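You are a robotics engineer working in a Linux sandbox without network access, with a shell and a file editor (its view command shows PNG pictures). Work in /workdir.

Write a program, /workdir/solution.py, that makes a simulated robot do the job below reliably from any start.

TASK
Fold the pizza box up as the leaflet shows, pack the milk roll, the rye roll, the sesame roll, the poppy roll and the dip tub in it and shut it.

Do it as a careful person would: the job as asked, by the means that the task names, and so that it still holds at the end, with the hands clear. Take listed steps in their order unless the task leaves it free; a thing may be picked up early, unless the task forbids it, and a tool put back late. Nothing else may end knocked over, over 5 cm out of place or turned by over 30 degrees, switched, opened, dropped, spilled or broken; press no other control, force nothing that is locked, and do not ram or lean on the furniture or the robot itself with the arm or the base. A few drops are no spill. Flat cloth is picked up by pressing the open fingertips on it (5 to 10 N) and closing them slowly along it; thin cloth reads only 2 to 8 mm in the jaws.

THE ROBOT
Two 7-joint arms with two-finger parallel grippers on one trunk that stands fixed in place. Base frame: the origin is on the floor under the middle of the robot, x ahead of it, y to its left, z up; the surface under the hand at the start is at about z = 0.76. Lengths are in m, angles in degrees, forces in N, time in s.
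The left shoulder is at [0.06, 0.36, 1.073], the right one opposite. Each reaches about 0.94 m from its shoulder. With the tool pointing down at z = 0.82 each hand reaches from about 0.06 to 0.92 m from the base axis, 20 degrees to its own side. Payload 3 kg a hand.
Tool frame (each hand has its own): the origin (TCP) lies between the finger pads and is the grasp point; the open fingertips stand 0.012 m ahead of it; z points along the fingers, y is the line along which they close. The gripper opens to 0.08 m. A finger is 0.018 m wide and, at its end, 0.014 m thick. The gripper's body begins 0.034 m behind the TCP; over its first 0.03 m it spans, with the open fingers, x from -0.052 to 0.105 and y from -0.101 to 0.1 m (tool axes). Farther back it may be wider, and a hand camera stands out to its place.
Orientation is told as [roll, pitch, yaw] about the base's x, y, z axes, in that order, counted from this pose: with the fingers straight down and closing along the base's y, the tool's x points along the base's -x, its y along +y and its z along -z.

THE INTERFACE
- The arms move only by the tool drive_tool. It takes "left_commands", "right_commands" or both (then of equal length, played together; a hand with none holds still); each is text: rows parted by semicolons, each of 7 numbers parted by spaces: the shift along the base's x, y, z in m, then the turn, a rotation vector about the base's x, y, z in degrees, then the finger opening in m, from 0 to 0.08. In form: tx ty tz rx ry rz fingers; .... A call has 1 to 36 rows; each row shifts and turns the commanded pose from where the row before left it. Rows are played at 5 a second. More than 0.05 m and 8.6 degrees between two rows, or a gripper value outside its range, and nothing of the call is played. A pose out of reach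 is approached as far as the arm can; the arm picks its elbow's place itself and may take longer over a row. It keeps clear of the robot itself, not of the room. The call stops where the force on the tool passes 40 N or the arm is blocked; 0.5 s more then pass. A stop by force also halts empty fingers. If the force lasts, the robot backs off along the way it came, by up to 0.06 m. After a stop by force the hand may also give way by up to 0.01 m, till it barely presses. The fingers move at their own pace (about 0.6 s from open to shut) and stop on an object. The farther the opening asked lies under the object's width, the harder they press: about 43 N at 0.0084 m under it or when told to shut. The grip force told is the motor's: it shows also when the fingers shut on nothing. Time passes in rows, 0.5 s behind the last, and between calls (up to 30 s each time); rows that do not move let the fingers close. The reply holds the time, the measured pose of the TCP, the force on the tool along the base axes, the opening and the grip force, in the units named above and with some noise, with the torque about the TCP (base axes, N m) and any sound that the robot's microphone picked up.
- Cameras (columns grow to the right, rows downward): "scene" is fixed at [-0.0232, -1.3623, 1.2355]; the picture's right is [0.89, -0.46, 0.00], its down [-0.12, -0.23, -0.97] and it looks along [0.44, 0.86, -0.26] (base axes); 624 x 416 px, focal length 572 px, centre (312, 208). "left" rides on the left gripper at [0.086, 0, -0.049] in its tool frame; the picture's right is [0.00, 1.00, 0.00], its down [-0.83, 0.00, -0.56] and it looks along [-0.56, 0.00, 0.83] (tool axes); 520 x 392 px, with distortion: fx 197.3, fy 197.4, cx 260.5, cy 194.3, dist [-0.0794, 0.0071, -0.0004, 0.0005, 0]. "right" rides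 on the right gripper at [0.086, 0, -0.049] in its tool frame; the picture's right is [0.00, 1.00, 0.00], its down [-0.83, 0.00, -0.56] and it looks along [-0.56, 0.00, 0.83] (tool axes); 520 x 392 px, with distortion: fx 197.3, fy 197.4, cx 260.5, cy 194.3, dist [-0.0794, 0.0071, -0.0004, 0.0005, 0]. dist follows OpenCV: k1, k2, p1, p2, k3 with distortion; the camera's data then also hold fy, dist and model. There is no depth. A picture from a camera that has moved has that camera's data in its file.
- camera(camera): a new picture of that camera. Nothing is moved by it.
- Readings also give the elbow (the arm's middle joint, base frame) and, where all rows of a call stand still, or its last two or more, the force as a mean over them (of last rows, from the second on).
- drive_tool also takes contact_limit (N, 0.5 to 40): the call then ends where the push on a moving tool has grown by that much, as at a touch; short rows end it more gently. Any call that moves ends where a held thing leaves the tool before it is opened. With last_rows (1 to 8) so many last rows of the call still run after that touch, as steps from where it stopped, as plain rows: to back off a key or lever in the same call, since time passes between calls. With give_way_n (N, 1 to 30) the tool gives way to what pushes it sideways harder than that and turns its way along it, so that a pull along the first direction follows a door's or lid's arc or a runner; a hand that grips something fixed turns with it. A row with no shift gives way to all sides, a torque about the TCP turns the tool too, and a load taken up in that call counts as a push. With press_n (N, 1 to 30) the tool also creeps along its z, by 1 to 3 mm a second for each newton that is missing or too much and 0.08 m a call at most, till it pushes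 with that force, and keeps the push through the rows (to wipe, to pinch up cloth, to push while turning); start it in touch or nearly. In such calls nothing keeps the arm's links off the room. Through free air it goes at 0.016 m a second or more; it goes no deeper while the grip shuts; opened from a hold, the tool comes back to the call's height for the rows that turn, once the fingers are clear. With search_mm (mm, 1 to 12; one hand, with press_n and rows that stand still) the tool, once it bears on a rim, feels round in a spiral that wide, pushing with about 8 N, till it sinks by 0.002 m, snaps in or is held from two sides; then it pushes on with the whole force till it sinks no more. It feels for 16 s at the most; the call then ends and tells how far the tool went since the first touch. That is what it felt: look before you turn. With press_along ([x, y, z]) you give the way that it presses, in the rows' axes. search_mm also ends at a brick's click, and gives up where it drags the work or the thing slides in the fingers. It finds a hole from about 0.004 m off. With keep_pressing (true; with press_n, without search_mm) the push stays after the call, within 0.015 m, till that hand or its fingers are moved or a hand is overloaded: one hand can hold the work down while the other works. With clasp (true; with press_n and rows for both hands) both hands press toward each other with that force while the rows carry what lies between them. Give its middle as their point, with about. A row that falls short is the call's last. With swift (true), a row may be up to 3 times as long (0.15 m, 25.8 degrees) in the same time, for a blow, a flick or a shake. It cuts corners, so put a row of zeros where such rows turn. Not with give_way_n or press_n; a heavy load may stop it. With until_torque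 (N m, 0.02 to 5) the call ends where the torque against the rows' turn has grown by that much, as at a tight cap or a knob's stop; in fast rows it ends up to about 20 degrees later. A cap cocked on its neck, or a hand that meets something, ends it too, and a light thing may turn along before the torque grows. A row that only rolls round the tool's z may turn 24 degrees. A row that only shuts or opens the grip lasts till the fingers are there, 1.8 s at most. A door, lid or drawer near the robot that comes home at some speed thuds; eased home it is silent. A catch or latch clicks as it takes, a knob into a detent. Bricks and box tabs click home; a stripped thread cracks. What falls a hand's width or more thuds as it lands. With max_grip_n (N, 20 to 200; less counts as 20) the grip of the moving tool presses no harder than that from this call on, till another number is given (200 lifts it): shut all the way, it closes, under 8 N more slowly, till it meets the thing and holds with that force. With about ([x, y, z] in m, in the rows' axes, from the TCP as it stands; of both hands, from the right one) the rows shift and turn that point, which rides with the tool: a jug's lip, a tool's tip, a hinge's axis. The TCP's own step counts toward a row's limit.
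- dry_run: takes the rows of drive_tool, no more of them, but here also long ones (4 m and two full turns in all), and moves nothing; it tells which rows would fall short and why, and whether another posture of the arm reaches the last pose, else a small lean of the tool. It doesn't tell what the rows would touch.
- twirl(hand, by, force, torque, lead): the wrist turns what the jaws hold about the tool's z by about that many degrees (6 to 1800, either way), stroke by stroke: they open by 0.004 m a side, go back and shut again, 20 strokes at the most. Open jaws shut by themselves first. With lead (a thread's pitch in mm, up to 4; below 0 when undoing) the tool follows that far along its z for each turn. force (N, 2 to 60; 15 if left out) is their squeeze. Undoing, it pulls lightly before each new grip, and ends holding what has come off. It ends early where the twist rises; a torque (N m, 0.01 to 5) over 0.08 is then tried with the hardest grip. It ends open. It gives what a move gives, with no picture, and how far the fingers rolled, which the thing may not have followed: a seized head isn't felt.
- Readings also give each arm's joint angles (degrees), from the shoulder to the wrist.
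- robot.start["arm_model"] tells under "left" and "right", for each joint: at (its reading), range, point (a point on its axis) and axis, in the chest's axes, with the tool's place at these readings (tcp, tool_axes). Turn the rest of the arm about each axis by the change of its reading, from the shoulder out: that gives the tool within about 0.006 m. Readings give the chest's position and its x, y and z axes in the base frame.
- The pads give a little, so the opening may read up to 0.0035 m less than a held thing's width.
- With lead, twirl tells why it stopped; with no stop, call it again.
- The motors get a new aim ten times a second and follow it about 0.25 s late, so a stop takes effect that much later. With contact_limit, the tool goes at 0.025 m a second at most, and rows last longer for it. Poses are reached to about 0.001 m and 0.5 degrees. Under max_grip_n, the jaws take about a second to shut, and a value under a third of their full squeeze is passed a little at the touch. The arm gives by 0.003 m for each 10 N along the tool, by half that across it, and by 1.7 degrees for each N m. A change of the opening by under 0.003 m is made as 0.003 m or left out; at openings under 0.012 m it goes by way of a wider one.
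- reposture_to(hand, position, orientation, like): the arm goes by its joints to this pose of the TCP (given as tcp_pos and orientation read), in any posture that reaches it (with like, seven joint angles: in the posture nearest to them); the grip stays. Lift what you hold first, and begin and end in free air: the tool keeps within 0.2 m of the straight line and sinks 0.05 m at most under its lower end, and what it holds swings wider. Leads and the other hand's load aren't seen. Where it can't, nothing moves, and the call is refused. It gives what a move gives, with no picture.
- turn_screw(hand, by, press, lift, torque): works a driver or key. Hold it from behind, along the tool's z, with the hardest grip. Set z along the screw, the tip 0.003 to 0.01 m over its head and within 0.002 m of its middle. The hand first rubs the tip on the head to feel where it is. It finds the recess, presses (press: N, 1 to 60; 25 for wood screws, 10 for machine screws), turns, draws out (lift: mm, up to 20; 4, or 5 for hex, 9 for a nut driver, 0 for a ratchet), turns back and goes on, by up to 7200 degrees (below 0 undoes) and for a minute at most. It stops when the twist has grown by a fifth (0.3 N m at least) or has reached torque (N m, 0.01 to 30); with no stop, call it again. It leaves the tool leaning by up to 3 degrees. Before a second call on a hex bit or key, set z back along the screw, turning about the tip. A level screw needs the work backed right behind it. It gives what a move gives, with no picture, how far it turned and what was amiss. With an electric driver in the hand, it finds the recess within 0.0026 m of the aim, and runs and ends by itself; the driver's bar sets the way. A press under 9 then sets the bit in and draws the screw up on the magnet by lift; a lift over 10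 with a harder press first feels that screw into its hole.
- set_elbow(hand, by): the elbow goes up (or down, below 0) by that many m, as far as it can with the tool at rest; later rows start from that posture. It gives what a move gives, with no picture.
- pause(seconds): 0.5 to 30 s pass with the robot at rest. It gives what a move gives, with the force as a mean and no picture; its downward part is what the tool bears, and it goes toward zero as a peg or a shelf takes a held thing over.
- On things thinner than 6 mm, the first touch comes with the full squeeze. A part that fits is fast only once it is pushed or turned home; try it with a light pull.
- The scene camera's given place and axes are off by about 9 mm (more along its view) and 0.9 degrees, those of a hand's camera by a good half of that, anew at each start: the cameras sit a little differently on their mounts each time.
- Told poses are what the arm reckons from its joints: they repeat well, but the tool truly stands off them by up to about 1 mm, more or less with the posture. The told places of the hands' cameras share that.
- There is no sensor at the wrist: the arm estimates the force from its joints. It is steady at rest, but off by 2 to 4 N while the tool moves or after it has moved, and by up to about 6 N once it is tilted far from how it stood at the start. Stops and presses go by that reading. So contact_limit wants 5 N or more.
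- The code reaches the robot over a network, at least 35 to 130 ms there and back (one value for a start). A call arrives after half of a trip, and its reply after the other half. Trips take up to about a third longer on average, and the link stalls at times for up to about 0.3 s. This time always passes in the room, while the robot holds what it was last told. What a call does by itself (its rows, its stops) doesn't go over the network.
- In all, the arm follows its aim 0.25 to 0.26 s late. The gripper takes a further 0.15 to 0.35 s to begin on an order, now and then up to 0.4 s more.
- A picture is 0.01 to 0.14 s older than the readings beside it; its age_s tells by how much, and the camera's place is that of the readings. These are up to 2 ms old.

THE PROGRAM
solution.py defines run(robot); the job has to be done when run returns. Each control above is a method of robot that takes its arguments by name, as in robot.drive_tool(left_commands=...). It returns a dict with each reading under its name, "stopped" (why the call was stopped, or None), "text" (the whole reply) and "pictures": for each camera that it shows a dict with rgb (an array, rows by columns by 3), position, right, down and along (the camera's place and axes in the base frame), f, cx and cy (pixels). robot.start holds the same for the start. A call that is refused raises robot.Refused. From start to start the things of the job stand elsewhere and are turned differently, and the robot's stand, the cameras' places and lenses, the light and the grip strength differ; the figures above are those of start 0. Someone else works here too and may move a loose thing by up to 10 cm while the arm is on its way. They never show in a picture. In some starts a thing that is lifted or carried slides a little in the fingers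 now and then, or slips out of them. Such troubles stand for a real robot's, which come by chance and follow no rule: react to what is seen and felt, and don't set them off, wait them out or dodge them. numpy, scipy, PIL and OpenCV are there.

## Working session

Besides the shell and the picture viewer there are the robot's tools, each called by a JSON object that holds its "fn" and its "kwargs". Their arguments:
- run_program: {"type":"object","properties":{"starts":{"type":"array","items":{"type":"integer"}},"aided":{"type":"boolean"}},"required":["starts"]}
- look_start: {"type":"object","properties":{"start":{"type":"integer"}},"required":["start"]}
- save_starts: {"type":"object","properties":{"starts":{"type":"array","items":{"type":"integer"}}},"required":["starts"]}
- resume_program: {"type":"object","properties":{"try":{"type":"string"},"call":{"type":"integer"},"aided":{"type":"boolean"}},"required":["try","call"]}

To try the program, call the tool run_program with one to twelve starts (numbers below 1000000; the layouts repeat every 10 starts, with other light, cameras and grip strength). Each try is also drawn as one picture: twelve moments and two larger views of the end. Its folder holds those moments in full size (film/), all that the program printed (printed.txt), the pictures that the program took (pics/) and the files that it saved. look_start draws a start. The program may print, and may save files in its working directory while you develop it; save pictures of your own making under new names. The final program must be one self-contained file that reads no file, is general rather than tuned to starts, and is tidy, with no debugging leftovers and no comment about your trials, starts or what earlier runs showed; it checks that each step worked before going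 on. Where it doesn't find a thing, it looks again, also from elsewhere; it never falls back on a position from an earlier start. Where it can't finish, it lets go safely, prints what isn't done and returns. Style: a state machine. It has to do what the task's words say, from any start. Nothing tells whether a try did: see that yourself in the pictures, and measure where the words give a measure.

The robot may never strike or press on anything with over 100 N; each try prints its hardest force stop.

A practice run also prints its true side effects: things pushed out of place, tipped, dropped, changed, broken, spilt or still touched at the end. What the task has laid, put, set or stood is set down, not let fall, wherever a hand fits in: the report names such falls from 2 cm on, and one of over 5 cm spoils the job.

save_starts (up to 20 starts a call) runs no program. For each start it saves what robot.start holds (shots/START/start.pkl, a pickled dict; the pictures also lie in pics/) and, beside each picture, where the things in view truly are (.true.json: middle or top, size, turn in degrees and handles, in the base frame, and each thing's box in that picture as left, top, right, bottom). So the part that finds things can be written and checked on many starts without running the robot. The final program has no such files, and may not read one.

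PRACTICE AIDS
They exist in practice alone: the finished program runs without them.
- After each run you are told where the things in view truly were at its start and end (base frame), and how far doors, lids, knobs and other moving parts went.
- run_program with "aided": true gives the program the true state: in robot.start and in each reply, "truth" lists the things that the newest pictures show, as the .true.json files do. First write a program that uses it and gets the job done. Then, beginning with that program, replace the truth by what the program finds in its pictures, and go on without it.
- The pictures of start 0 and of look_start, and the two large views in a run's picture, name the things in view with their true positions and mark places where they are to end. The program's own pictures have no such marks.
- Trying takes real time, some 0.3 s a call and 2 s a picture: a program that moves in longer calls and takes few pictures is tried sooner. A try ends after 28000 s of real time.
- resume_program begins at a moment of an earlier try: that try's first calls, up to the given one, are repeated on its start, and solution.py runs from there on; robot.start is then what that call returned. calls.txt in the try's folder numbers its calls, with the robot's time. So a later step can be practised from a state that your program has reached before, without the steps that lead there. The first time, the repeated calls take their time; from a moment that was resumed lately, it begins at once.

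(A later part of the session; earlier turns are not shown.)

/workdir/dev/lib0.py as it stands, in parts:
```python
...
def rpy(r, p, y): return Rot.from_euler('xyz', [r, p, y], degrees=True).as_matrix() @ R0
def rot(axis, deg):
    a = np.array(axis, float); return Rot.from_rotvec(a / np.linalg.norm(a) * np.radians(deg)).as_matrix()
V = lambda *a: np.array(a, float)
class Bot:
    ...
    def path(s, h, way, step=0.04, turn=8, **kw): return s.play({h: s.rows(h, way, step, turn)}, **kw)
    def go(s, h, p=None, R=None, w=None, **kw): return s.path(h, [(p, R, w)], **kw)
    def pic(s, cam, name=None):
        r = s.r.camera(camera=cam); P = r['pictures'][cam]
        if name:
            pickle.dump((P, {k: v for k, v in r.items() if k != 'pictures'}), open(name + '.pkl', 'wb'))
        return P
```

{"fn": "run_program", "kwargs": {"starts": [6], "aided": true}}

```text
start 6: the program ran to its end; ended at 19 s after 21 calls; force stops 0; side effects: none; picture: runs/003_start6/film.png
truly, at the start (base frame, m): pizza box middle [0.552, -0.187, 0.761], turned 150.0 degrees; milk roll middle [0.435, 0.242, 0.782], turned -88.0 degrees; pizza box inside top [0.551, -0.189, 0.763], turned 150.0 degrees; rye roll middle [0.439, 0.158, 0.781], turned -63.0 degrees; sesame roll middle [0.521, 0.246, 0.781], turned -38.0 degrees; poppy roll middle [0.525, 0.162, 0.781], turned -13.0 degrees; dip tub middle [0.625, 0.14, 0.773], turned -90.0 degrees; pizza box leaflet middle [0.78, 0.26, 0.893], turned -75.0 degrees; bread board middle [0.48, 0.202, 0.764], turned -88.0 degrees; pizza box right side middle [0.449, -0.129, 0.761], turned to 0.0 degrees (shut 90.0, open 0.0); pizza box back wall middle [0.491, -0.295, 0.761], turned to -0.0 degrees (shut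 90.0, open 0.0); pizza box front wall middle [0.613, -0.08, 0.761], turned to -0.0 degrees (shut 90.0, open 0.0); pizza box right back ear middle [0.389, -0.236, 0.761], turned to 0.0 degrees (shut 90.0, open 0.0); pizza box left side middle [0.655, -0.246, 0.761], turned to 0.0 degrees (shut 90.0, open 0.0); pizza box right front ear middle [0.51, -0.023, 0.761], turned to -0.0 degrees (shut 90.0, open 0.0); pizza box wall top middle [0.628, -0.054, 0.761], turned to -0.0 degrees (shut 90.0, open 0.0)
truly, at the end (base frame, m): pizza box middle [0.552, -0.187, 0.761], turned 150.0 degrees; milk roll middle [0.435, 0.242, 0.782], turned -88.0 degrees; pizza box inside top [0.551, -0.189, 0.763], turned 150.0 degrees; rye roll middle [0.439, 0.158, 0.781], turned -63.0 degrees; sesame roll middle [0.521, 0.246, 0.781], turned -38.0 degrees; poppy roll middle [0.525, 0.162, 0.781], turned -13.0 degrees; dip tub middle [0.625, 0.14, 0.773], turned -90.0 degrees; pizza box left lid wing middle [0.525, -0.453, 0.761], turned to 0.0 degrees (shut 90.0, open 0.0); pizza box left back ear middle [0.595, -0.352, 0.761], turned to 0.0 degrees (shut 90.0, open 0.0); pizza box lid middle [0.433, -0.397, 0.761], turned to 0.0 degrees (shut 90.0, open 0.0); pizza box back wall middle [0.491, -0.295, 0.761], turned to -0.0 degrees (shut 90.0, open 0.0); pizza box lid flap middle [0.377, -0.496, 0.761], turned to 0.0 degrees (shut 90.0, open 0.0); pizza box right lid wing middle [0.338, -0.347, 0.761], turned to 0.0 degrees (shut 90.0, open 0.0); pizza box left side middle [0.655, -0.246, 0.761], turned to 0.0 degrees (shut 90.0, open 0.0); pizza box right back ear middle [0.389, -0.236, 0.761], turned to 0.0 degrees (shut 90.0, open 0.0); pizza box right side middle [0.449, -0.129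, 0.761], turned to 0.0 degrees (shut 90.0, open 0.0)
truly, parts that move: pizza box right side turns from 90 (shut) to 0 (open) degrees: 0 at the start, 0 to 0 on the way, 0 at the end; pizza box back wall turns from 90 (shut) to 0 (open) degrees: -0 at the start, -0 to -0 on the way, -0 at the end; pizza box front wall turns from 90 (shut) to 0 (open) degrees: -0 at the start, -0 to -0 on the way, -0 at the end; pizza box right back ear turns from 90 (shut) to 0 (open) degrees: 0 at the start, 0 to 0 on the way, 0 at the end; pizza box left side turns from 90 (shut) to 0 (open) degrees: 0 at the start, 0 to 0 on the way, 0 at the end; pizza box right front ear turns from 90 (shut) to 0 (open) degrees: -0 at the start, -0 to -0 on the way, -0 at the end; pizza box wall top turns from 90 (shut) to 0 (open) degrees: -0 at the start, -0 to -0 on the way, -0 at the end; pizza box inner wall turns from 90 (shut) to 0 (open) degrees: -0 at the start, -0 to -0 on the way, -0 at the end
izza box inside", "top": [0.551, -0.189, 0.763], "size": [0.156, 0.156], "yaw": 150.0}, {"name": "rye roll", "centre": [0.439, 0.158, 0.781], "size": [0.054, 0.05, 0.027], "yaw": -63.0, "tilt": 0, "foot_top_z": [0.768, 0.795]}, {"name": "sesame roll", "centre": [0.521, 0.246, 0.781], "size": [0.054, 0.05, 0.026], "yaw": -38.0, "tilt": 0, "foot_top_z": [0.768, 0.794]}, {"name": "poppy roll", "centre": [0.525, 0.162, 0.781], "size": [0.054, 0.05, 0.027], "yaw": -13.0, "tilt": 0, "foot_top_z": [0.768, 0.795]}, {"name": "dip tub", "centre": [0.625, 0.14, 0.773], "size": [0.053, 0.053, 0.026], "yaw": -90.0, "tilt": 0, "foot_top_z": [0.76, 0.786]}, {"name": "pizza box left lid wing", "centre": [0.525, -0.453, 0.761], "handles": [[0.533, -0.472, 0.761]], "moves": "turns", "axis": [-0.49, -0.87, 0.0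], "pivot": [0.509, -0.44, 0.761], "now": 0.0, "shut_open": [90.0, 0.0]}, {"name": "pizza box left back ear", "centre": [0.595, -0.352, 0.761], "handles": [[0.574, -0.367, 0.761]], "moves": "turns", "axis": [-0.87, 0.49, 0.0], "pivot": [0.61, -0.327, 0.761], "now": 0.0, "shut_open": [90.0, 0.0]}, {"name": "pizza box lid", "centre": [0.433, -0.397, 0.761], "moves": "turns", "axis": [-0.87, 0.49, 0.0], "pivot": [0.479, -0.317, 0.761], "now": 0.0, "shut_open": [90.0, 0.0]}, {"name": "pizza box back wall", "centre": [0.491, -0.295, 0.761], "moves": "turns", "axis": [-0.87, 0.49, 0.0], "pivot": [0.505, -0.271, 0.761], "now": -0.0, "shut_open": [90.0, 0.0]}, {"name": "pizza box lid flap", "centre": [0.377, -0.496, 0.761], "handles": [[0.37, -0.509, 0.761]], "moves": "turns", "axis": [-0.87, 0.49, 0.0], "pivot": [0.388, -0.477, 0.761], "now": 0.0, "shut_open": [90.0, 0.0]}, {"name": "pizza box right lid wing", "centre": [0.338, -0.347, 0.761], "handles": [[0.318, -0.35, 0.761]], "moves": "turns", "axis": [0.49, 0.87, 0.0], "pivot": [0.358, -0.354, 0.761], "now": 0.0, "shut_open": [90.0, 0.0]}, {"name": "pizza box left side", "centre": [0.655, -0.246, 0.761], "moves": "turns", "axis": [-0.49, -0.87, 0.0], "pivot": [0.632, -0.232, 0.761], "now": 0.0, "shut_open": [90.0, 0.0]}, {"name": "pizza box right back ear", "centre": [0.389, -0.236, 0.761], "handles": [[0.382, -0.258, 0.761]], "moves": "turns", "axis": [-0.87, 0.49, 0.0], "pivot": [0.403, -0.21, 0.761], "now": 0.0, "shut_open": [90.0, 0.0]}, {"name": "pizza box right side", "centre": [0.449, -0.129, 0.761], "moves": "turns", "axis": [0.49, 0.87, 0.0], "pivot": [0.473, -0.142, 0.761], "now": 0.0, "shut_open": [90.0, 0.0]}]
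```

```bash
cd /workdir; ls -R runs/003_start6; cat runs/003_start6/calls.txt | cut -c1-200; cut -c1-1500 runs/003_start6/printed.txt
```

```text
runs/003_start6:
blank0.pkl
blank1.pkl
blank2.pkl
calls.txt
film
film.png
leaf0.pkl
leaf1.pkl
leaf2.pkl
leaf3.pkl
leaf4.pkl
leaf5.pkl
pics
printed.txt
solution.py

runs/003_start6/film:
00_0s.png
01_0s.png
02_7s.png
03_7s.png
04_12s.png
05_12s.png
06_19s.png
07_19s.png
08_19s.png
09_19s.png
10_19s.png
11_19s.png

runs/003_start6/pics:
000_left.json
000_left.png
000_right.json
000_right.png
000_scene.json
000_scene.png
002_left.json
002_left.png
004_left.json
004_left.png
006_left.json
006_left.png
009_left.json
009_left.png
011_left.json
011_left.png
013_left.json
013_left.png
017_right.json
017_right.png
019_right.json
019_right.png
022_right.json
022_right.png
023_right.json
023_right.png
024_scene.json
024_scene.png
1 1.7 s drive_tool
2 1.8 s camera
3 3.2 s drive_tool
4 3.3 s camera
5 4.7 s drive_tool
6 4.8 s camera
7 6.8 s drive_tool
8 6.9 s camera
9 8.4 s drive_tool
10 8.5 s camera
11 9.9 s drive_tool
12 10.0 s camera
13 12.4 s drive_tool
14 14.6 s drive_tool
15 14.7 s camera
16 17.1 s drive_tool
17 17.1 s camera
18 18.9 s drive_tool
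19 19.0 s camera
20 19.1 s camera
21 19.2 s camera
[{"name": "pizza box", "centre": [0.552, -0.187, 0.761], "size": [0.183, 0.193, 0.003], "yaw": 150.0, "tilt": 0, "foot_top_z": [0.76, 0.763]}, {"name": "milk roll", "centre": [0.435, 0.242, 0.782], "size": [0.054, 0.05, 0.027], "yaw": -88.0, "tilt": 0, "foot_top_z": [0.768, 0.795]}, {"name": "pizza box inside", "top": [0.551, -0.189, 0.763], "size": [0.156, 0.156], "yaw": 150.0}, {"name": "rye roll", "centre": [0.439, 0.158, 0.781], "size": [0.054, 0.05, 0.027], "yaw": -63.0, "tilt": 0, "foot_top_z": [0.768, 0.795]}, {"name": "sesame roll", "centre": [0.521, 0.246, 0.781], "size": [0.054, 0.05, 0.026], "yaw": -38.0, "tilt": 0, "foot_top_z": [0.768, 0.794]}, {"name": "poppy roll", "centre": [0.525, 0.162, 0.781], "size": [0.054, 0.05, 0.027], "yaw": -13.0, "tilt": 0, "foot_top_z": [0.768, 0.795]}, {"name": "dip tub", "centre": [0.625, 0.14, 0.773], "size": [0.053, 0.053, 0.026], "yaw": -90.0, "tilt": 0, "foot_top_z": [0.76, 0.786]}, {"name": "pizza box leaflet", "centre": [0.78, 0.26, 0.893], "size": [0.42, 0.193, 0.265], "yaw": -75.0, "tilt": 0, "foot_top_z": [0.76, 1.025]}, {"name": "bread board", "centre": [0.48, 0.202, 0.764], "size": [0.16, 0.17, 0.008], "yaw": -88.0, "tilt": 0, "foot_top_z": [0.76, 0.768]}, {"name": "pizza box right side", "centre": [0.449, -0.129, 0.761], "moves": "turns", "axis": [0.49, 0.87, 0.0], "pivot": [0.473, -0.142, 0.761], "now": 0.0, "shut_open": [90.0, 0.0]}, {"name": "pizza box back wall", "centre": [0.491, -0.295, 0.761], "moves": "turns", 
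['Refused', 'start']
time_s: 1.7
left_tcp_pos: [0.674, 0.3661, 1.0528]
left_orientation: [0.2, -34.9, 14.9]
left_contact_force: [4.1, -0.6, 0.1]
left_ft_torque: [0.02, 0.48, 0.15]
left_gripper_width: 0.0799
left_finger_force: 0.1
left_joint angles: [-1.0, 2.2, -1.1, 130.7, -30.4, 14.8, 40.2]
left_elbow: [0.1548, 0.3631, 1.3861]
right_tcp_pos: [0.5179, -0.1812, 1.1548]
right_orientation: [0.0, 0.0, 0.0]
right_contact_force: [0.3, 0.5, 0.1]
right_ft_torque: [-0.16, 0.01, 0.08]
right_gripper_width: 0.0799
right_finger_force: 0.1
right_joint angles: [13.7, -12.5, 7.0, 120.0, 1.6, 72.4, 20.0]
right_elbow: [0.0692, -0.3479, 1.399]
left joints allow a turn about the tool's z of: [250.0, -80.0]
chest position: [0.0001, 0.0001, 1.0731]
chest axes: [[1.0, 0.0, -0.0001], [0.0, 1.0, -0.0002], [0.0001, 0.0002, 1.0]]
dict_keys(['stopped', 'text', 'time_s', 'left_tcp_pos', 'left_orientation', 'left_contact_force', 'left_ft_torque', 'left_gripper_width', 'left_finger_force', 'left_joint angles', 'left_elbow', 'right_tcp_pos', 'right_orientation', 'right_contact_force', 'right_ft_torque', 'right_gripper_width', 'right_finger_force', 'right_joint angles', 'right_elbow', "left joints allow a turn about the tool's z of", 'chest position', 'chest axes', 'truth', 'pictures'])
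[{"name": "pizza box", "centre": [0.552, -0.187, 0.761], "size": [0.183, 0.193, 0.003], "yaw": 150.0, "tilt": 0, "foot_top_z": [0.76, 0.763]}, {"name": "milk roll", "centre": [0.435, 0.242, 0.782], "size": [0.054, 0.05, 0.027], "yaw": -88.0, "tilt": 0, "foot_top_z": [0.768, 0.795]}, {"name": "pizza box inside", "top": [0.551, -0.189, 0.763], "size": [0.156, 0.156], "yaw": 150.0}, {"name": "rye roll", "centre": [0.439, 0.158, 0.781], "size": [0.054, 0.05, 0.027], "yaw": -63.0, "tilt": 0, "foot_top_z": [0.768, 0.795]}, {"name": "sesame roll", "centre": [0.521, 0.246, 0.781], "size": [0.054, 0.05, 0.026], "yaw": -38.0, "tilt": 0, "foot_top_z": [0.768, 0.794]}, {"name": "poppy roll", "centre": [0.525, 0.162, 0.781], "size": [0.054, 0.05, 0.027], "yaw": -13.0, "tilt": 0, "foot_top_z": [0.768, 0.795]}, {"name": "dip tub", "centre": [0.625, 0.14, 0.773], "size": [0.053, 0.053, 0.026], "yaw": -90.0, "tilt": 0, "foot_top_z": [0.76, 0.786]}, {"name": "pizza box leaflet", "centre": [0.78, 0.26, 0.893], "size": [0.42, 0.193, 0.265], "yaw": -75.0, "tilt": 0, "foot_top_z": [0.76, 1.025]}, {"name": "bread board", "centre": [0.48, 0.202, 0.764], "size": [0.16, 0.17, 0.008], "yaw": -88.0, "tilt": 0, "foot_top_z": [0.76, 0.768]}, {"name": "pizza box right side", "centre": [0.449, -0.129, 0.761], "moves": "turns", "axis": [0.49, 0.87, 0.0], "pivot": [0.473, -0.142, 0.761], "now": 0.0, "shut_open": [90.0, 0.0]}, {"name": "pizza box back wall", "centre": [0.491, -0.295, 0.761], "moves": "turns", 
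taken
[{"name": "pizza box", "centre": [0.552, -0.187, 0.761], "size": [0.183, 0.193, 0.003], "yaw": 150.0, "tilt": 0, "foot_top_z": [0.76, 0.763]}, {"name": "milk roll", "centre": [0.435, 0.242, 0.782], "size": [0.054, 0.05, 0.027], "yaw": -88.0, "tilt": 0, "foot_top_z": [0.768, 0.795]}, {"name": "pizza box inside", "top": [0.551, -0.189, 0.763], "size": [0.156, 0.156], "yaw": 150.0}, {"name": "rye roll", "centre": [0.439, 0.158, 0.781], "size": [0.054, 0.05, 0.027], "yaw": -63.0, "tilt": 0, "foot_top_z": [0.768, 0.795]}, {"name": "sesame roll", "centre": [0.521, 0.246, 0.781], "size": [0.054, 0.05, 0.026], "yaw": -38.0, "tilt": 0, "foot_top_z": [0.768, 0.794]}, {"name": "poppy roll", "centre": [0.525, 0.162, 0.781], "size": [0.054, 0.05, 0.027], "yaw": -13.0, "tilt": 0, "foot_top_z": [0.768, 0.795]}, {"name": "dip tub", "centre": [0.625, 0.14, 0.773], "size": [0.053, 0.053, 0.026], "yaw": -90.0, "tilt": 0, "foot_top_z": [0.76, 0.786]}, {"name": "pizza box left lid wing", "centre": [0.525, -0.453, 0.761], "handles": [[0.533, -0.472, 0.761]], "moves": "turns", "axis": [-0.49, -0.87, 0.0], "pivot": [0.509, -0.44, 0.761], "now": 0.0, "shut_open": [90.0, 0.0]}, {"name": "pizza box left back ear", "centre": [0.595, -0.352, 0.761], "handles": [[0.574, -0.367, 0.761]], "moves": "turns", "axis": [-0.87, 0.49, 0.0], "pivot": [0.61, -0.327, 0.761], "now": 0.0, "shut_open": [90.0, 0.0]}, {"name": "pizza box lid", "centre": [0.433, -0.397, 0.761], "moves": "turns", "axis": [-0.87, 0.49, 0.0],
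```

View /workdir/runs/003_start6/film.png

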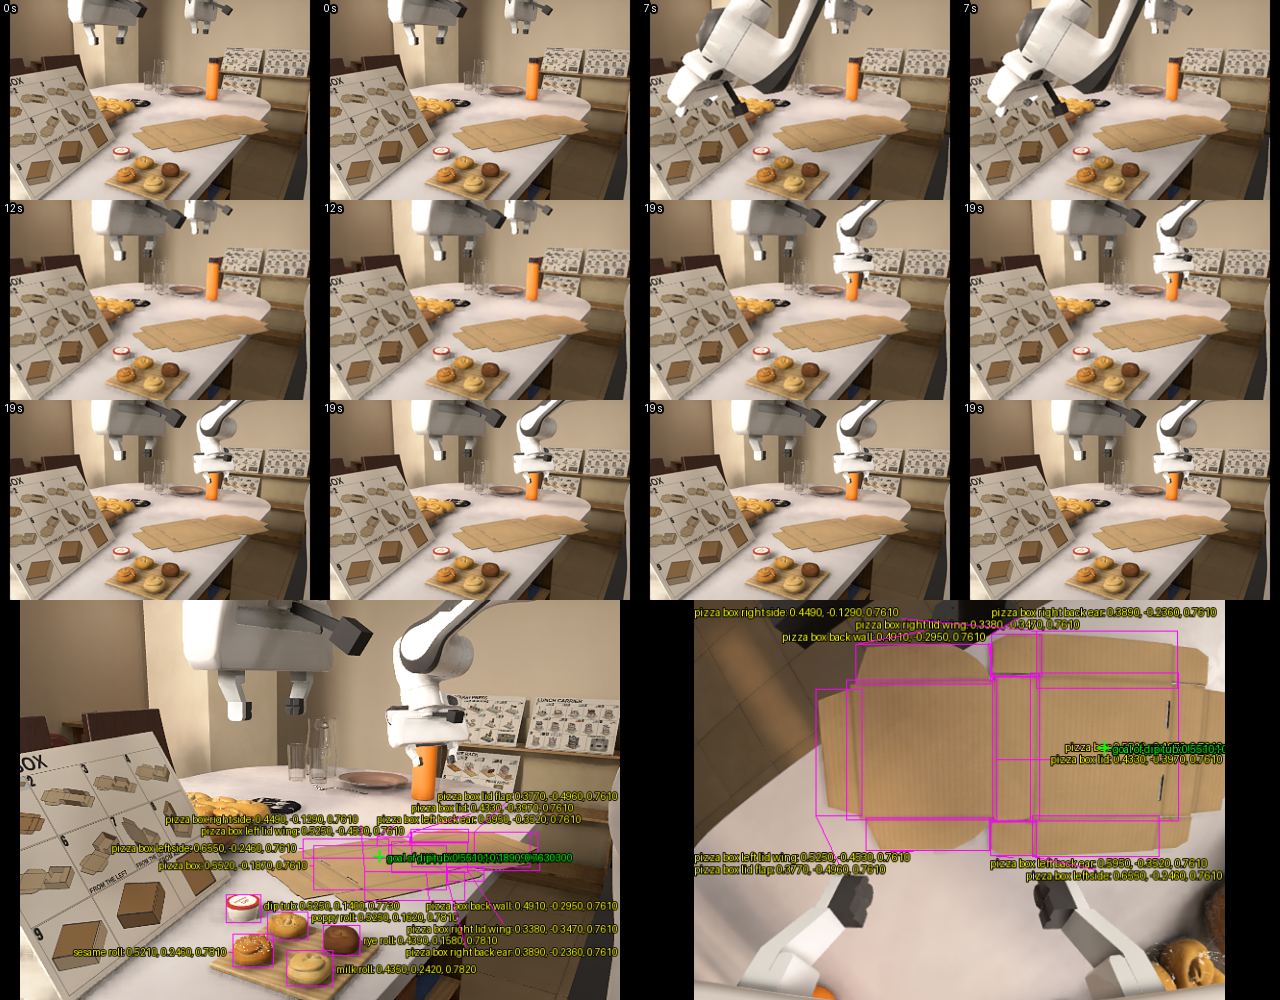

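```bash
cd /workdir; cat > dev/tl.py <<'EOF'
import pickle, numpy as np, cv2
def load(f): return pickle.load(open(f,'rb'))
def project(P, X):
    X = np.asarray(X, float); d = X - np.asarray(P['position'])
    z = d @ np.asarray(P['along']); x = d @ np.asarray(P['right']) / z; y = d @ np.asarray(P['down']) / z
    if 'dist' in P and P['dist'] is not None:
        k1, k2, p1, p2, k3 = P['dist']; r2 = x*x + y*y
        g = 1 + r2*(k1 + r2*(k2 + r2*k3))
        x, y = x*g + 2*p1*x*y + p2*(r2 + 2*x*x), y*g + p1*(r2 + 2*y*y) + 2*p2*x*y
    return np.stack([P['f']*x + P['cx'], P.get('fy', P['f'])*y + P['cy']], -1)
def rect(P, o, ex, ey, nx, ny):
    i, j = np.meshgrid(np.arange(nx), np.arange(ny))
    uv = project(P, o + i[..., None]*ex + j[..., None]*ey).astype(np.float32)
    return cv2.remap(P['rgb'][..., ::-1].copy(), uv[..., 0], uv[..., 1], cv2.INTER_CUBIC)
EOF
python3 -c "
import sys; sys.path.insert(0,'dev')
from tl import *
ims=[load(f'runs/003_start6/leaf{i}.pkl')[0]['rgb'][::-1,::-1,::-1] for i in range(6)]
cv2.imwrite('tmp/a.png',np.vstack([np.hstack(ims[:3]),np.hstack(ims[3:])]))
"
```

```text
(no output)
```

View /workdir/tmp/a.png

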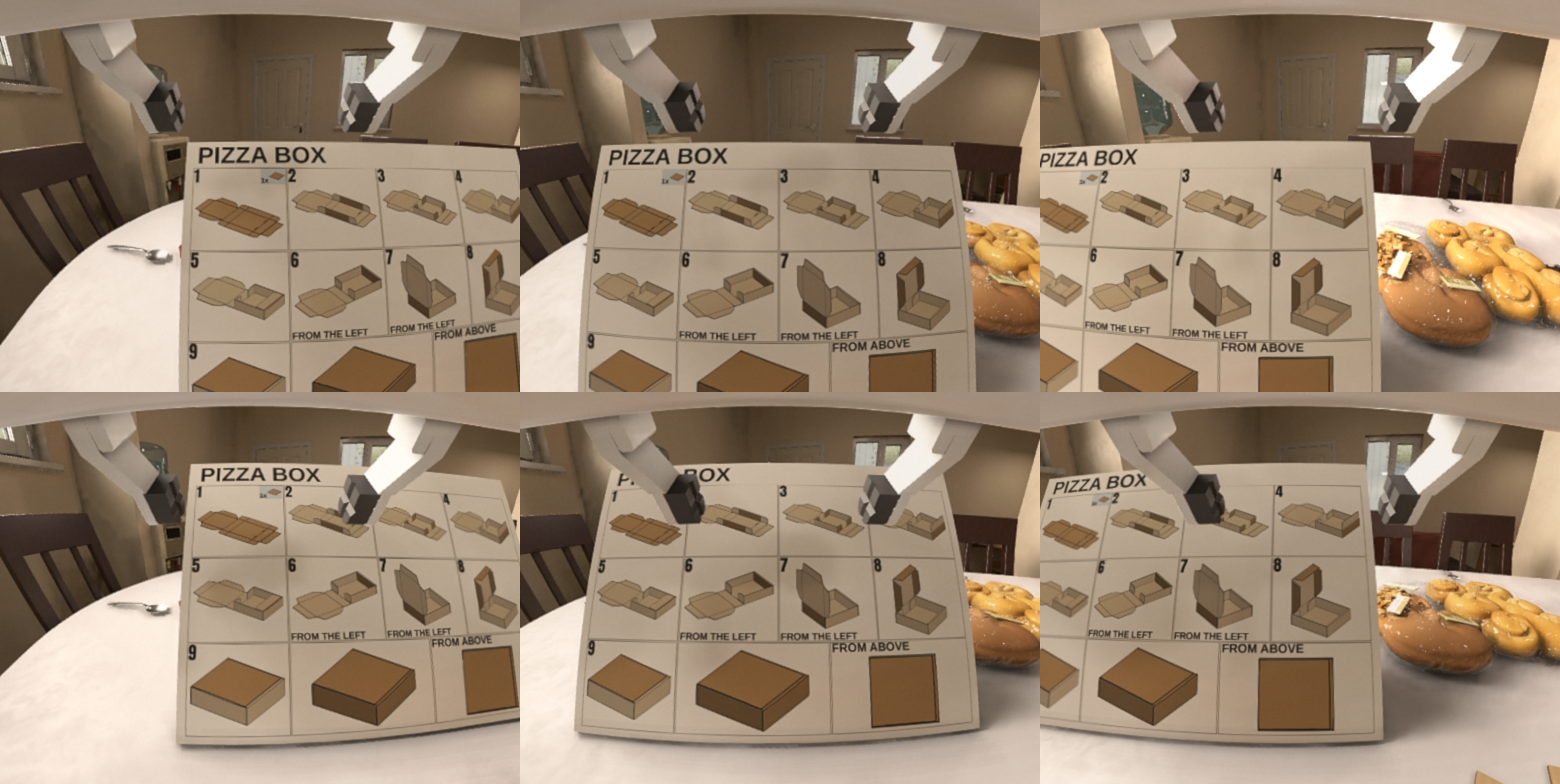

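```bash
cd /workdir; python3 -c "
import sys; sys.path.insert(0,'dev')
from tl import *
im=load(f'runs/003_start6/leaf1.pkl')[0]['rgb'][::-1,::-1,::-1]
a=cv2.resize(im[165:345,60:450],None,fx=5,fy=5,interpolation=cv2.INTER_LANCZOS4)
im=load(f'runs/003_start6/leaf4.pkl')[0]['rgb'][::-1,::-1,::-1]
b=cv2.resize(im[240:350,60:450],None,fx=5,fy=5,interpolation=cv2.INTER_LANCZOS4)
cv2.imwrite('tmp/a.png',np.vstack([a,b]))
th=np.radians(150-180+0.4); ex=np.array([np.cos(th),np.sin(th),0]); ey=np.array([-np.sin(th),np.cos(th),0])
c=np.array([0.552,-0.187,0.763])
out=[]
for i in range(3):
    P=load(f'runs/003_start6/blank{i}.pkl')[0]
    s=0.0004
    out.append(rect(P,c-0.40*ey-0.16*ex,ey*s,ex*s,1600,800))
cv2.imwrite('tmp/b.png',np.vstack([out[0],out[2]]))
"
```

```text
(no output)
```

View /workdir/tmp/a.png

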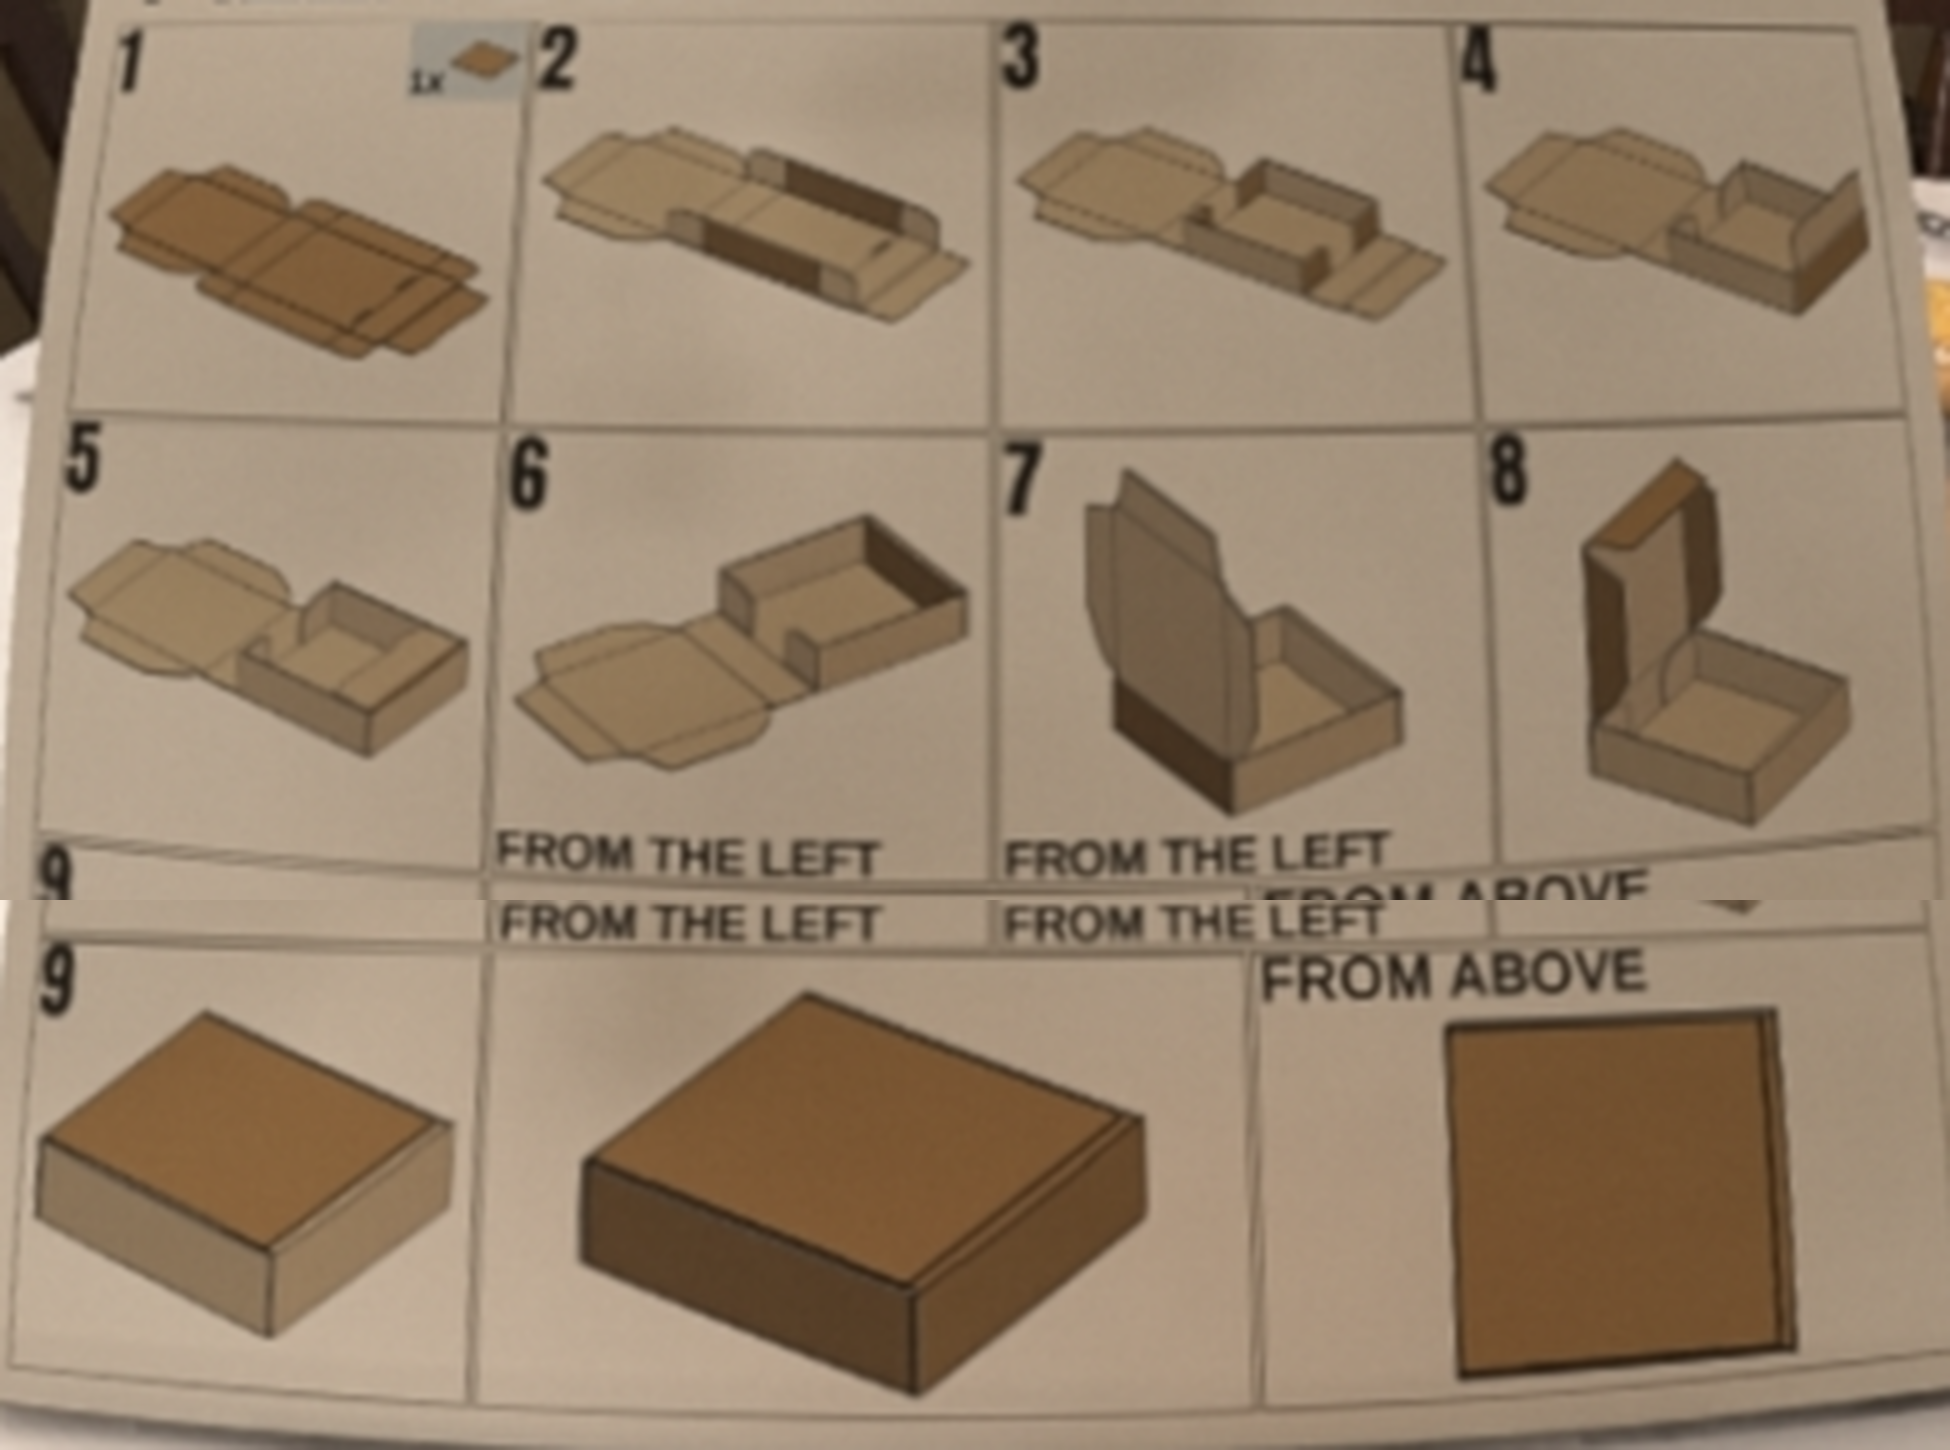

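View /workdir/tmp/b.png

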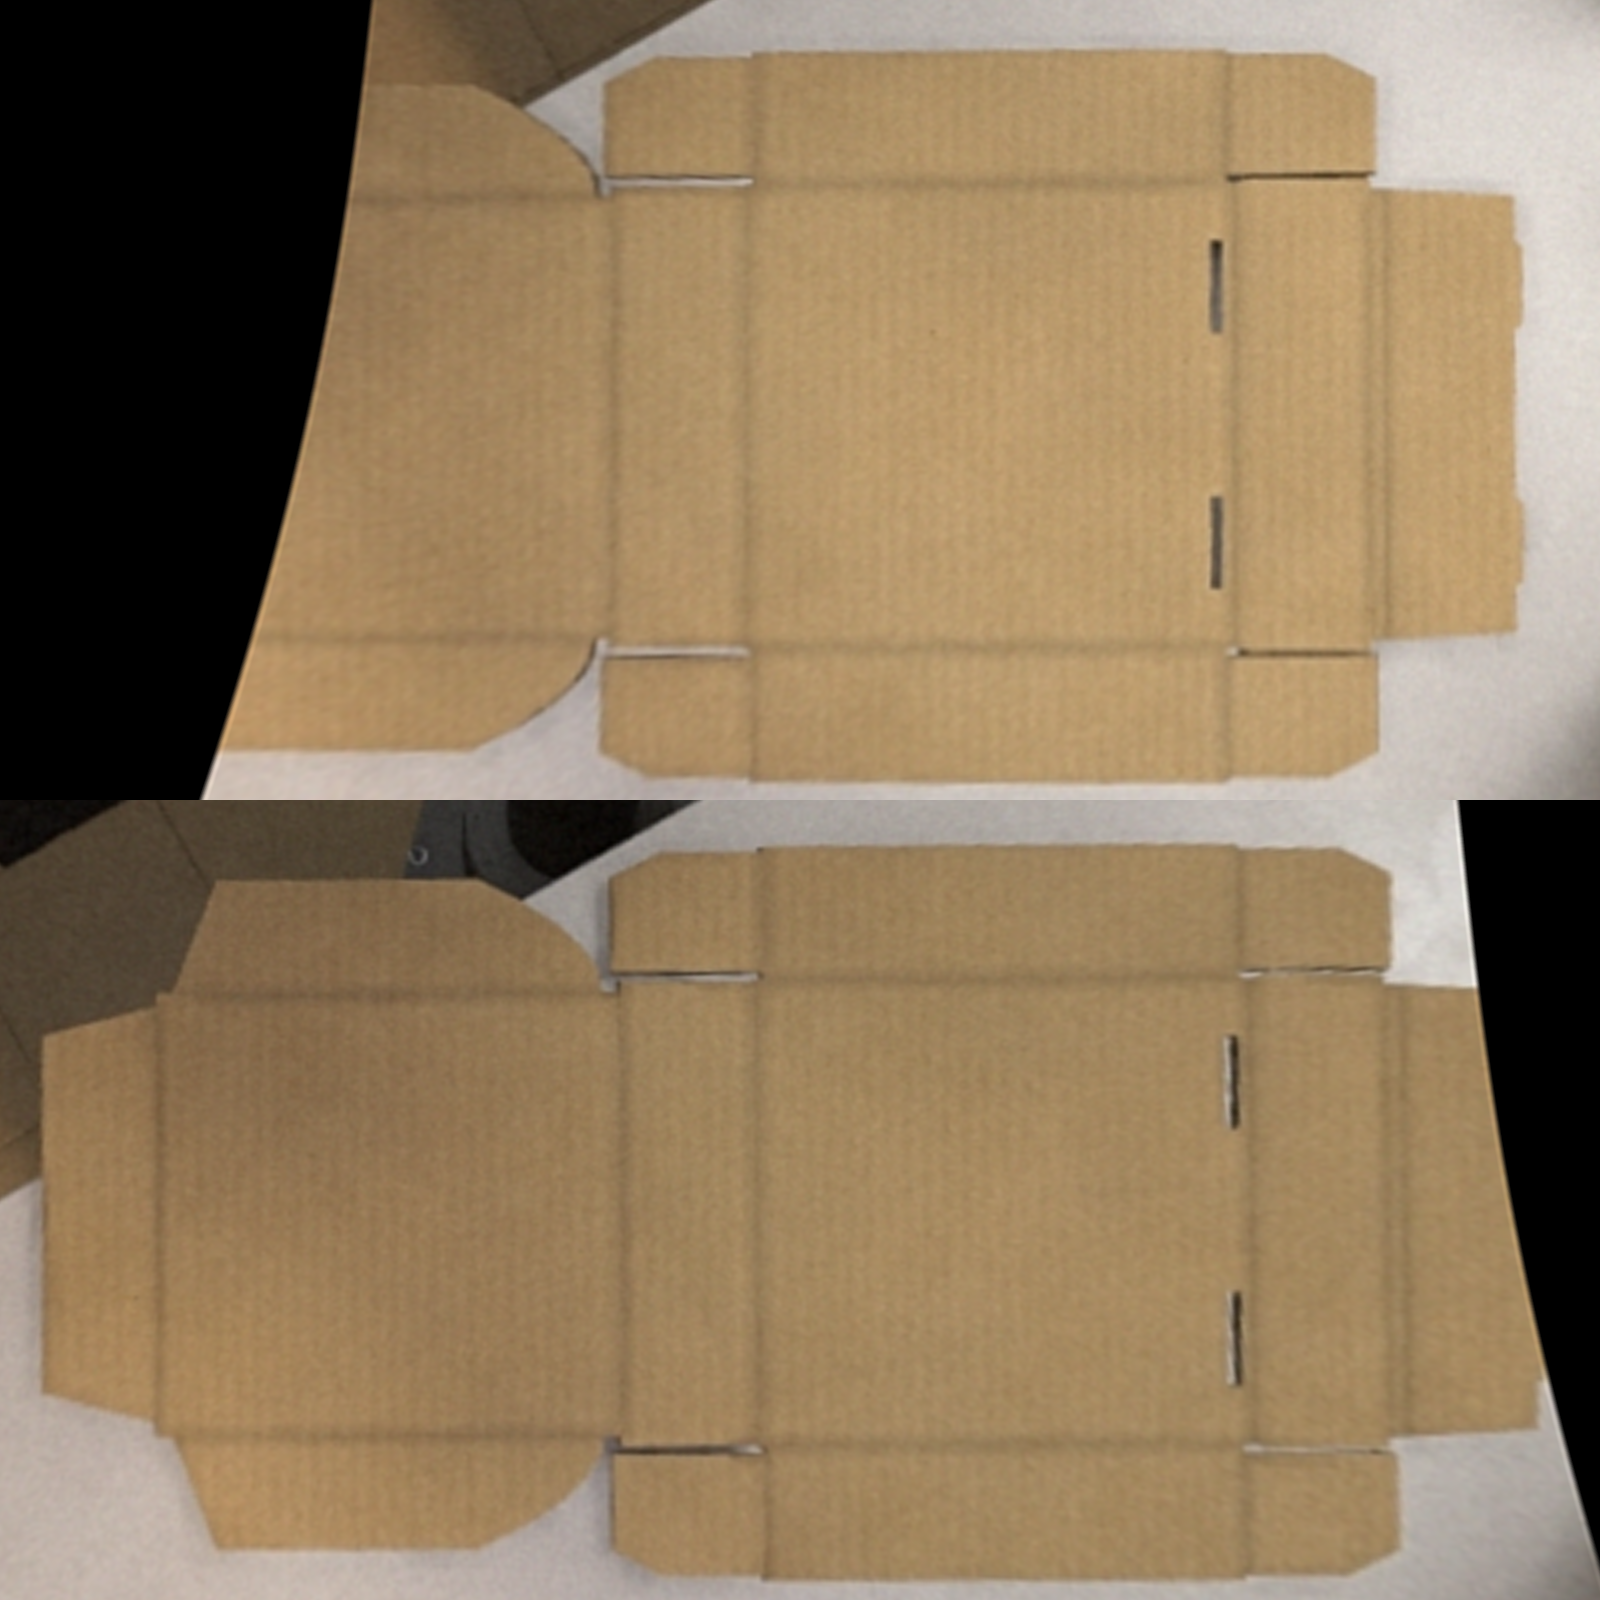

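```bash
cd /workdir/dev
cat > e2.py <<'EOF'

def run(robot):
    b = Bot(robot)
    # left camera looks level along -y at the right hand
    RL = rot((1, 0, 0), -46) @ rpy(0, 0, -90)
    b.go('right', V(0.5, -0.25, 1.0), rpy(0, 0, 0), 0.0)
    b.go('left', V(0.5, -0.05, 1.04), RL, 0.08)
    print(b.last['text'])
    for k, (yaw, w) in enumerate(((0, 0.0), (90, 0.0), (90, 0.08), (-45, 0.0), (-90, 0.0))):
        b.go('right', V(0.5, -0.25, 1.0), rpy(0, 0, yaw), w)
        b.go('right'); print(b.last['right_orientation'], b.last['right_tcp_pos'], b.last['right_gripper_width'])
        b.pic('left', 'hand%d' % k)
        b.pic('scene', 'shand%d' % k)
EOF
cat lib0.py e2.py > ../solution.py
```

```text
(no output)
```

{"fn": "run_program", "kwargs": {"starts": [6]}}

```text
start 6: the program ran to its end; ended at 21 s after 22 calls; force stops 0; side effects: none; picture: runs/004_start6/film.png
truly, at the start (base frame, m): pizza box middle [0.552, -0.187, 0.761], turned 150.0 degrees; milk roll middle [0.435, 0.242, 0.782], turned -88.0 degrees; pizza box inside top [0.551, -0.189, 0.763], turned 150.0 degrees; rye roll middle [0.439, 0.158, 0.781], turned -63.0 degrees; sesame roll middle [0.521, 0.246, 0.781], turned -38.0 degrees; poppy roll middle [0.525, 0.162, 0.781], turned -13.0 degrees; dip tub middle [0.625, 0.14, 0.773], turned -90.0 degrees; pizza box leaflet middle [0.78, 0.26, 0.893], turned -75.0 degrees; bread board middle [0.48, 0.202, 0.764], turned -88.0 degrees; pizza box right side middle [0.449, -0.129, 0.761], turned to 0.0 degrees (shut 90.0, open 0.0); pizza box back wall middle [0.491, -0.295, 0.761], turned to -0.0 degrees (shut 90.0, open 0.0); pizza box front wall middle [0.613, -0.08, 0.761], turned to -0.0 degrees (shut 90.0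, open 0.0); pizza box right back ear middle [0.389, -0.236, 0.761], turned to 0.0 degrees (shut 90.0, open 0.0); pizza box left side middle [0.655, -0.246, 0.761], turned to 0.0 degrees (shut 90.0, open 0.0); pizza box right front ear middle [0.51, -0.023, 0.761], turned to -0.0 degrees (shut 90.0, open 0.0); pizza box wall top middle [0.628, -0.054, 0.761], turned to -0.0 degrees (shut 90.0, open 0.0)
truly, at the end (base frame, m): pizza box middle [0.552, -0.187, 0.761], turned 150.0 degrees; milk roll middle [0.435, 0.242, 0.782], turned -88.0 degrees; pizza box inside top [0.551, -0.189, 0.763], turned 150.0 degrees; rye roll middle [0.439, 0.158, 0.781], turned -63.0 degrees; sesame roll middle [0.521, 0.246, 0.781], turned -38.0 degrees; poppy roll middle [0.525, 0.162, 0.781], turned -13.0 degrees; dip tub middle [0.625, 0.14, 0.773], turned -90.0 degrees; pizza box back wall middle [0.491, -0.295, 0.761], turned to -0.0 degrees (shut 90.0, open 0.0); pizza box right back ear middle [0.389, -0.236, 0.761], turned to 0.0 degrees (shut 90.0, open 0.0); pizza box right side middle [0.449, -0.129, 0.761], turned to 0.0 degrees (shut 90.0, open 0.0); pizza box left back ear middle [0.595, -0.352, 0.761], turned to 0.0 degrees (shut 90.0, open 0.0); pizza box right front ear middle [0.51, -0.023, 0.761], turned to -0.0 degrees (shut 90.0, open 0.0); pizza box left side middle [0.655, -0.246, 0.761], turned to 0.0 degrees (shut 90.0, open 0.0); pizza box lid middle [0.433, -0.397, 0.761], turned to 0.0 degrees (shut 90.0, open 0.0); pizza box front wall middle [0.613, -0.08, 0.761], turned to -0.0 degrees (shut 90.0, open 0.0); pizza box right lid wing middle [0.338, -0.347, 0.761], turned to 0.0 degrees (shut 90.0, open 0.0)
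truly, parts that move: pizza box right side turns from 90 (shut) to 0 (open) degrees: 0 at the start, 0 to 0 on the way, 0 at the end; pizza box back wall turns from 90 (shut) to 0 (open) degrees: -0 at the start, -0 to -0 on the way, -0 at the end; pizza box front wall turns from 90 (shut) to 0 (open) degrees: -0 at the start, -0 to -0 on the way, -0 at the end; pizza box right back ear turns from 90 (shut) to 0 (open) degrees: 0 at the start, 0 to 0 on the way, 0 at the end; pizza box left side turns from 90 (shut) to 0 (open) degrees: 0 at the start, 0 to 0 on the way, 0 at the end; pizza box right front ear turns from 90 (shut) to 0 (open) degrees: -0 at the start, -0 to -0 on the way, -0 at the end; pizza box wall top turns from 90 (shut) to 0 (open) degrees: -0 at the start, -0 to -0 on the way, -0 at the end; pizza box left back ear turns from 90 (shut) to 0 (open) degrees: 0 at the start, 0 to 0 on the way, 0 at the end
time_s: 4.8
left_tcp_pos: [0.4997, -0.051, 1.0406]
left_orientation: [0.3, -45.8, -90.2]
left_contact_force: [5.1, 1.7, -0.7]
left_ft_torque: [-0.2, 0.26, -0.43]
left_gripper_width: 0.0799
left_finger_force: 0.1
left_joint angles: [29.8, 3.6, 8.3, 126.7, 65.9, 37.5, -102.7]
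left_elbow: [0.1421, 0.2989, 1.3829]
right_tcp_pos: [0.4999, -0.2499, 1.0003]
right_orientation: [0.2, -0.1, 0.1]
right_contact_force: [1.9, 0.3, 1.1]
right_ft_torque: [-0.13, 0.29, -0.08]
right_gripper_width: 0.0
right_finger_force: 30.8
right_joint angles: [10.7, -10.7, 3.3, 142.1, 1.1, 48.4, 13.1]
right_elbow: [0.0808, -0.3509, 1.3992]
left joints allow a turn about the tool's z of: [100.0, -220.0]
chest position: [-0.0001, 0.0, 1.0731]
chest axes: [[1.0, 0.0, 0.0001], [0.0, 1.0, -0.0001], [-0.0001, 0.0001, 1.0]]
[0.0, 0.3, 0.1] [0.5001, -0.25, 1.0002] 0.0
[-0.2, -0.3, 89.8] [0.5005, -0.2499, 0.9998] 0.0
[0.2, -0.1, 89.8] [0.4998, -0.2501, 0.9995] 0.0799
[-0.3, 0.1, -44.9] [0.4997, -0.2509, 0.9996] 0.0
[0.1, 0.1, -89.9] [0.5005, -0.2498, 1.0005] 0.0
```

```bash
cd /workdir; python3 -c "
import sys; sys.path.insert(0,'dev')
from tl import *
out=[]
for i in (0,1,2,4):
    P,r=load(f'runs/004_start6/hand{i}.pkl')
    s=0.0004
    c=np.array(r['right_tcp_pos'])
    im=rect(P,c+np.array([0.16,0,0.22]),np.array([-s,0,0]),np.array([0,0,-s]),800,620)
    for k in range(0,800,25): cv2.line(im,(k,0),(k,619),(0,255,0) if k==400 else (90,90,0),1) if k%50==0 else None
    for k in range(0,620,50): cv2.line(im,(0,k),(799,k),(0,255,0) if k==550 else (90,90,0),1)
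    out.append(im)
cv2.imwrite('tmp/b.png',np.vstack([np.hstack(out[:2]),np.hstack(out[2:])]))
ims=[cv2.resize(load(f'runs/004_start6/shand{i}.pkl')[0]['rgb'][0:260,250:560,::-1],None,fx=2,fy=2) for i in (0,1,3)]
cv2.imwrite('tmp/a.png',np.hstack(ims))
"
```

```text
Traceback (most recent call last):
  File "<string>", line 8, in <module>
    c=np.array(r['right_tcp_pos'])
               ~^^^^^^^^^^^^^^^^^
KeyError: 'right_tcp_pos'
```

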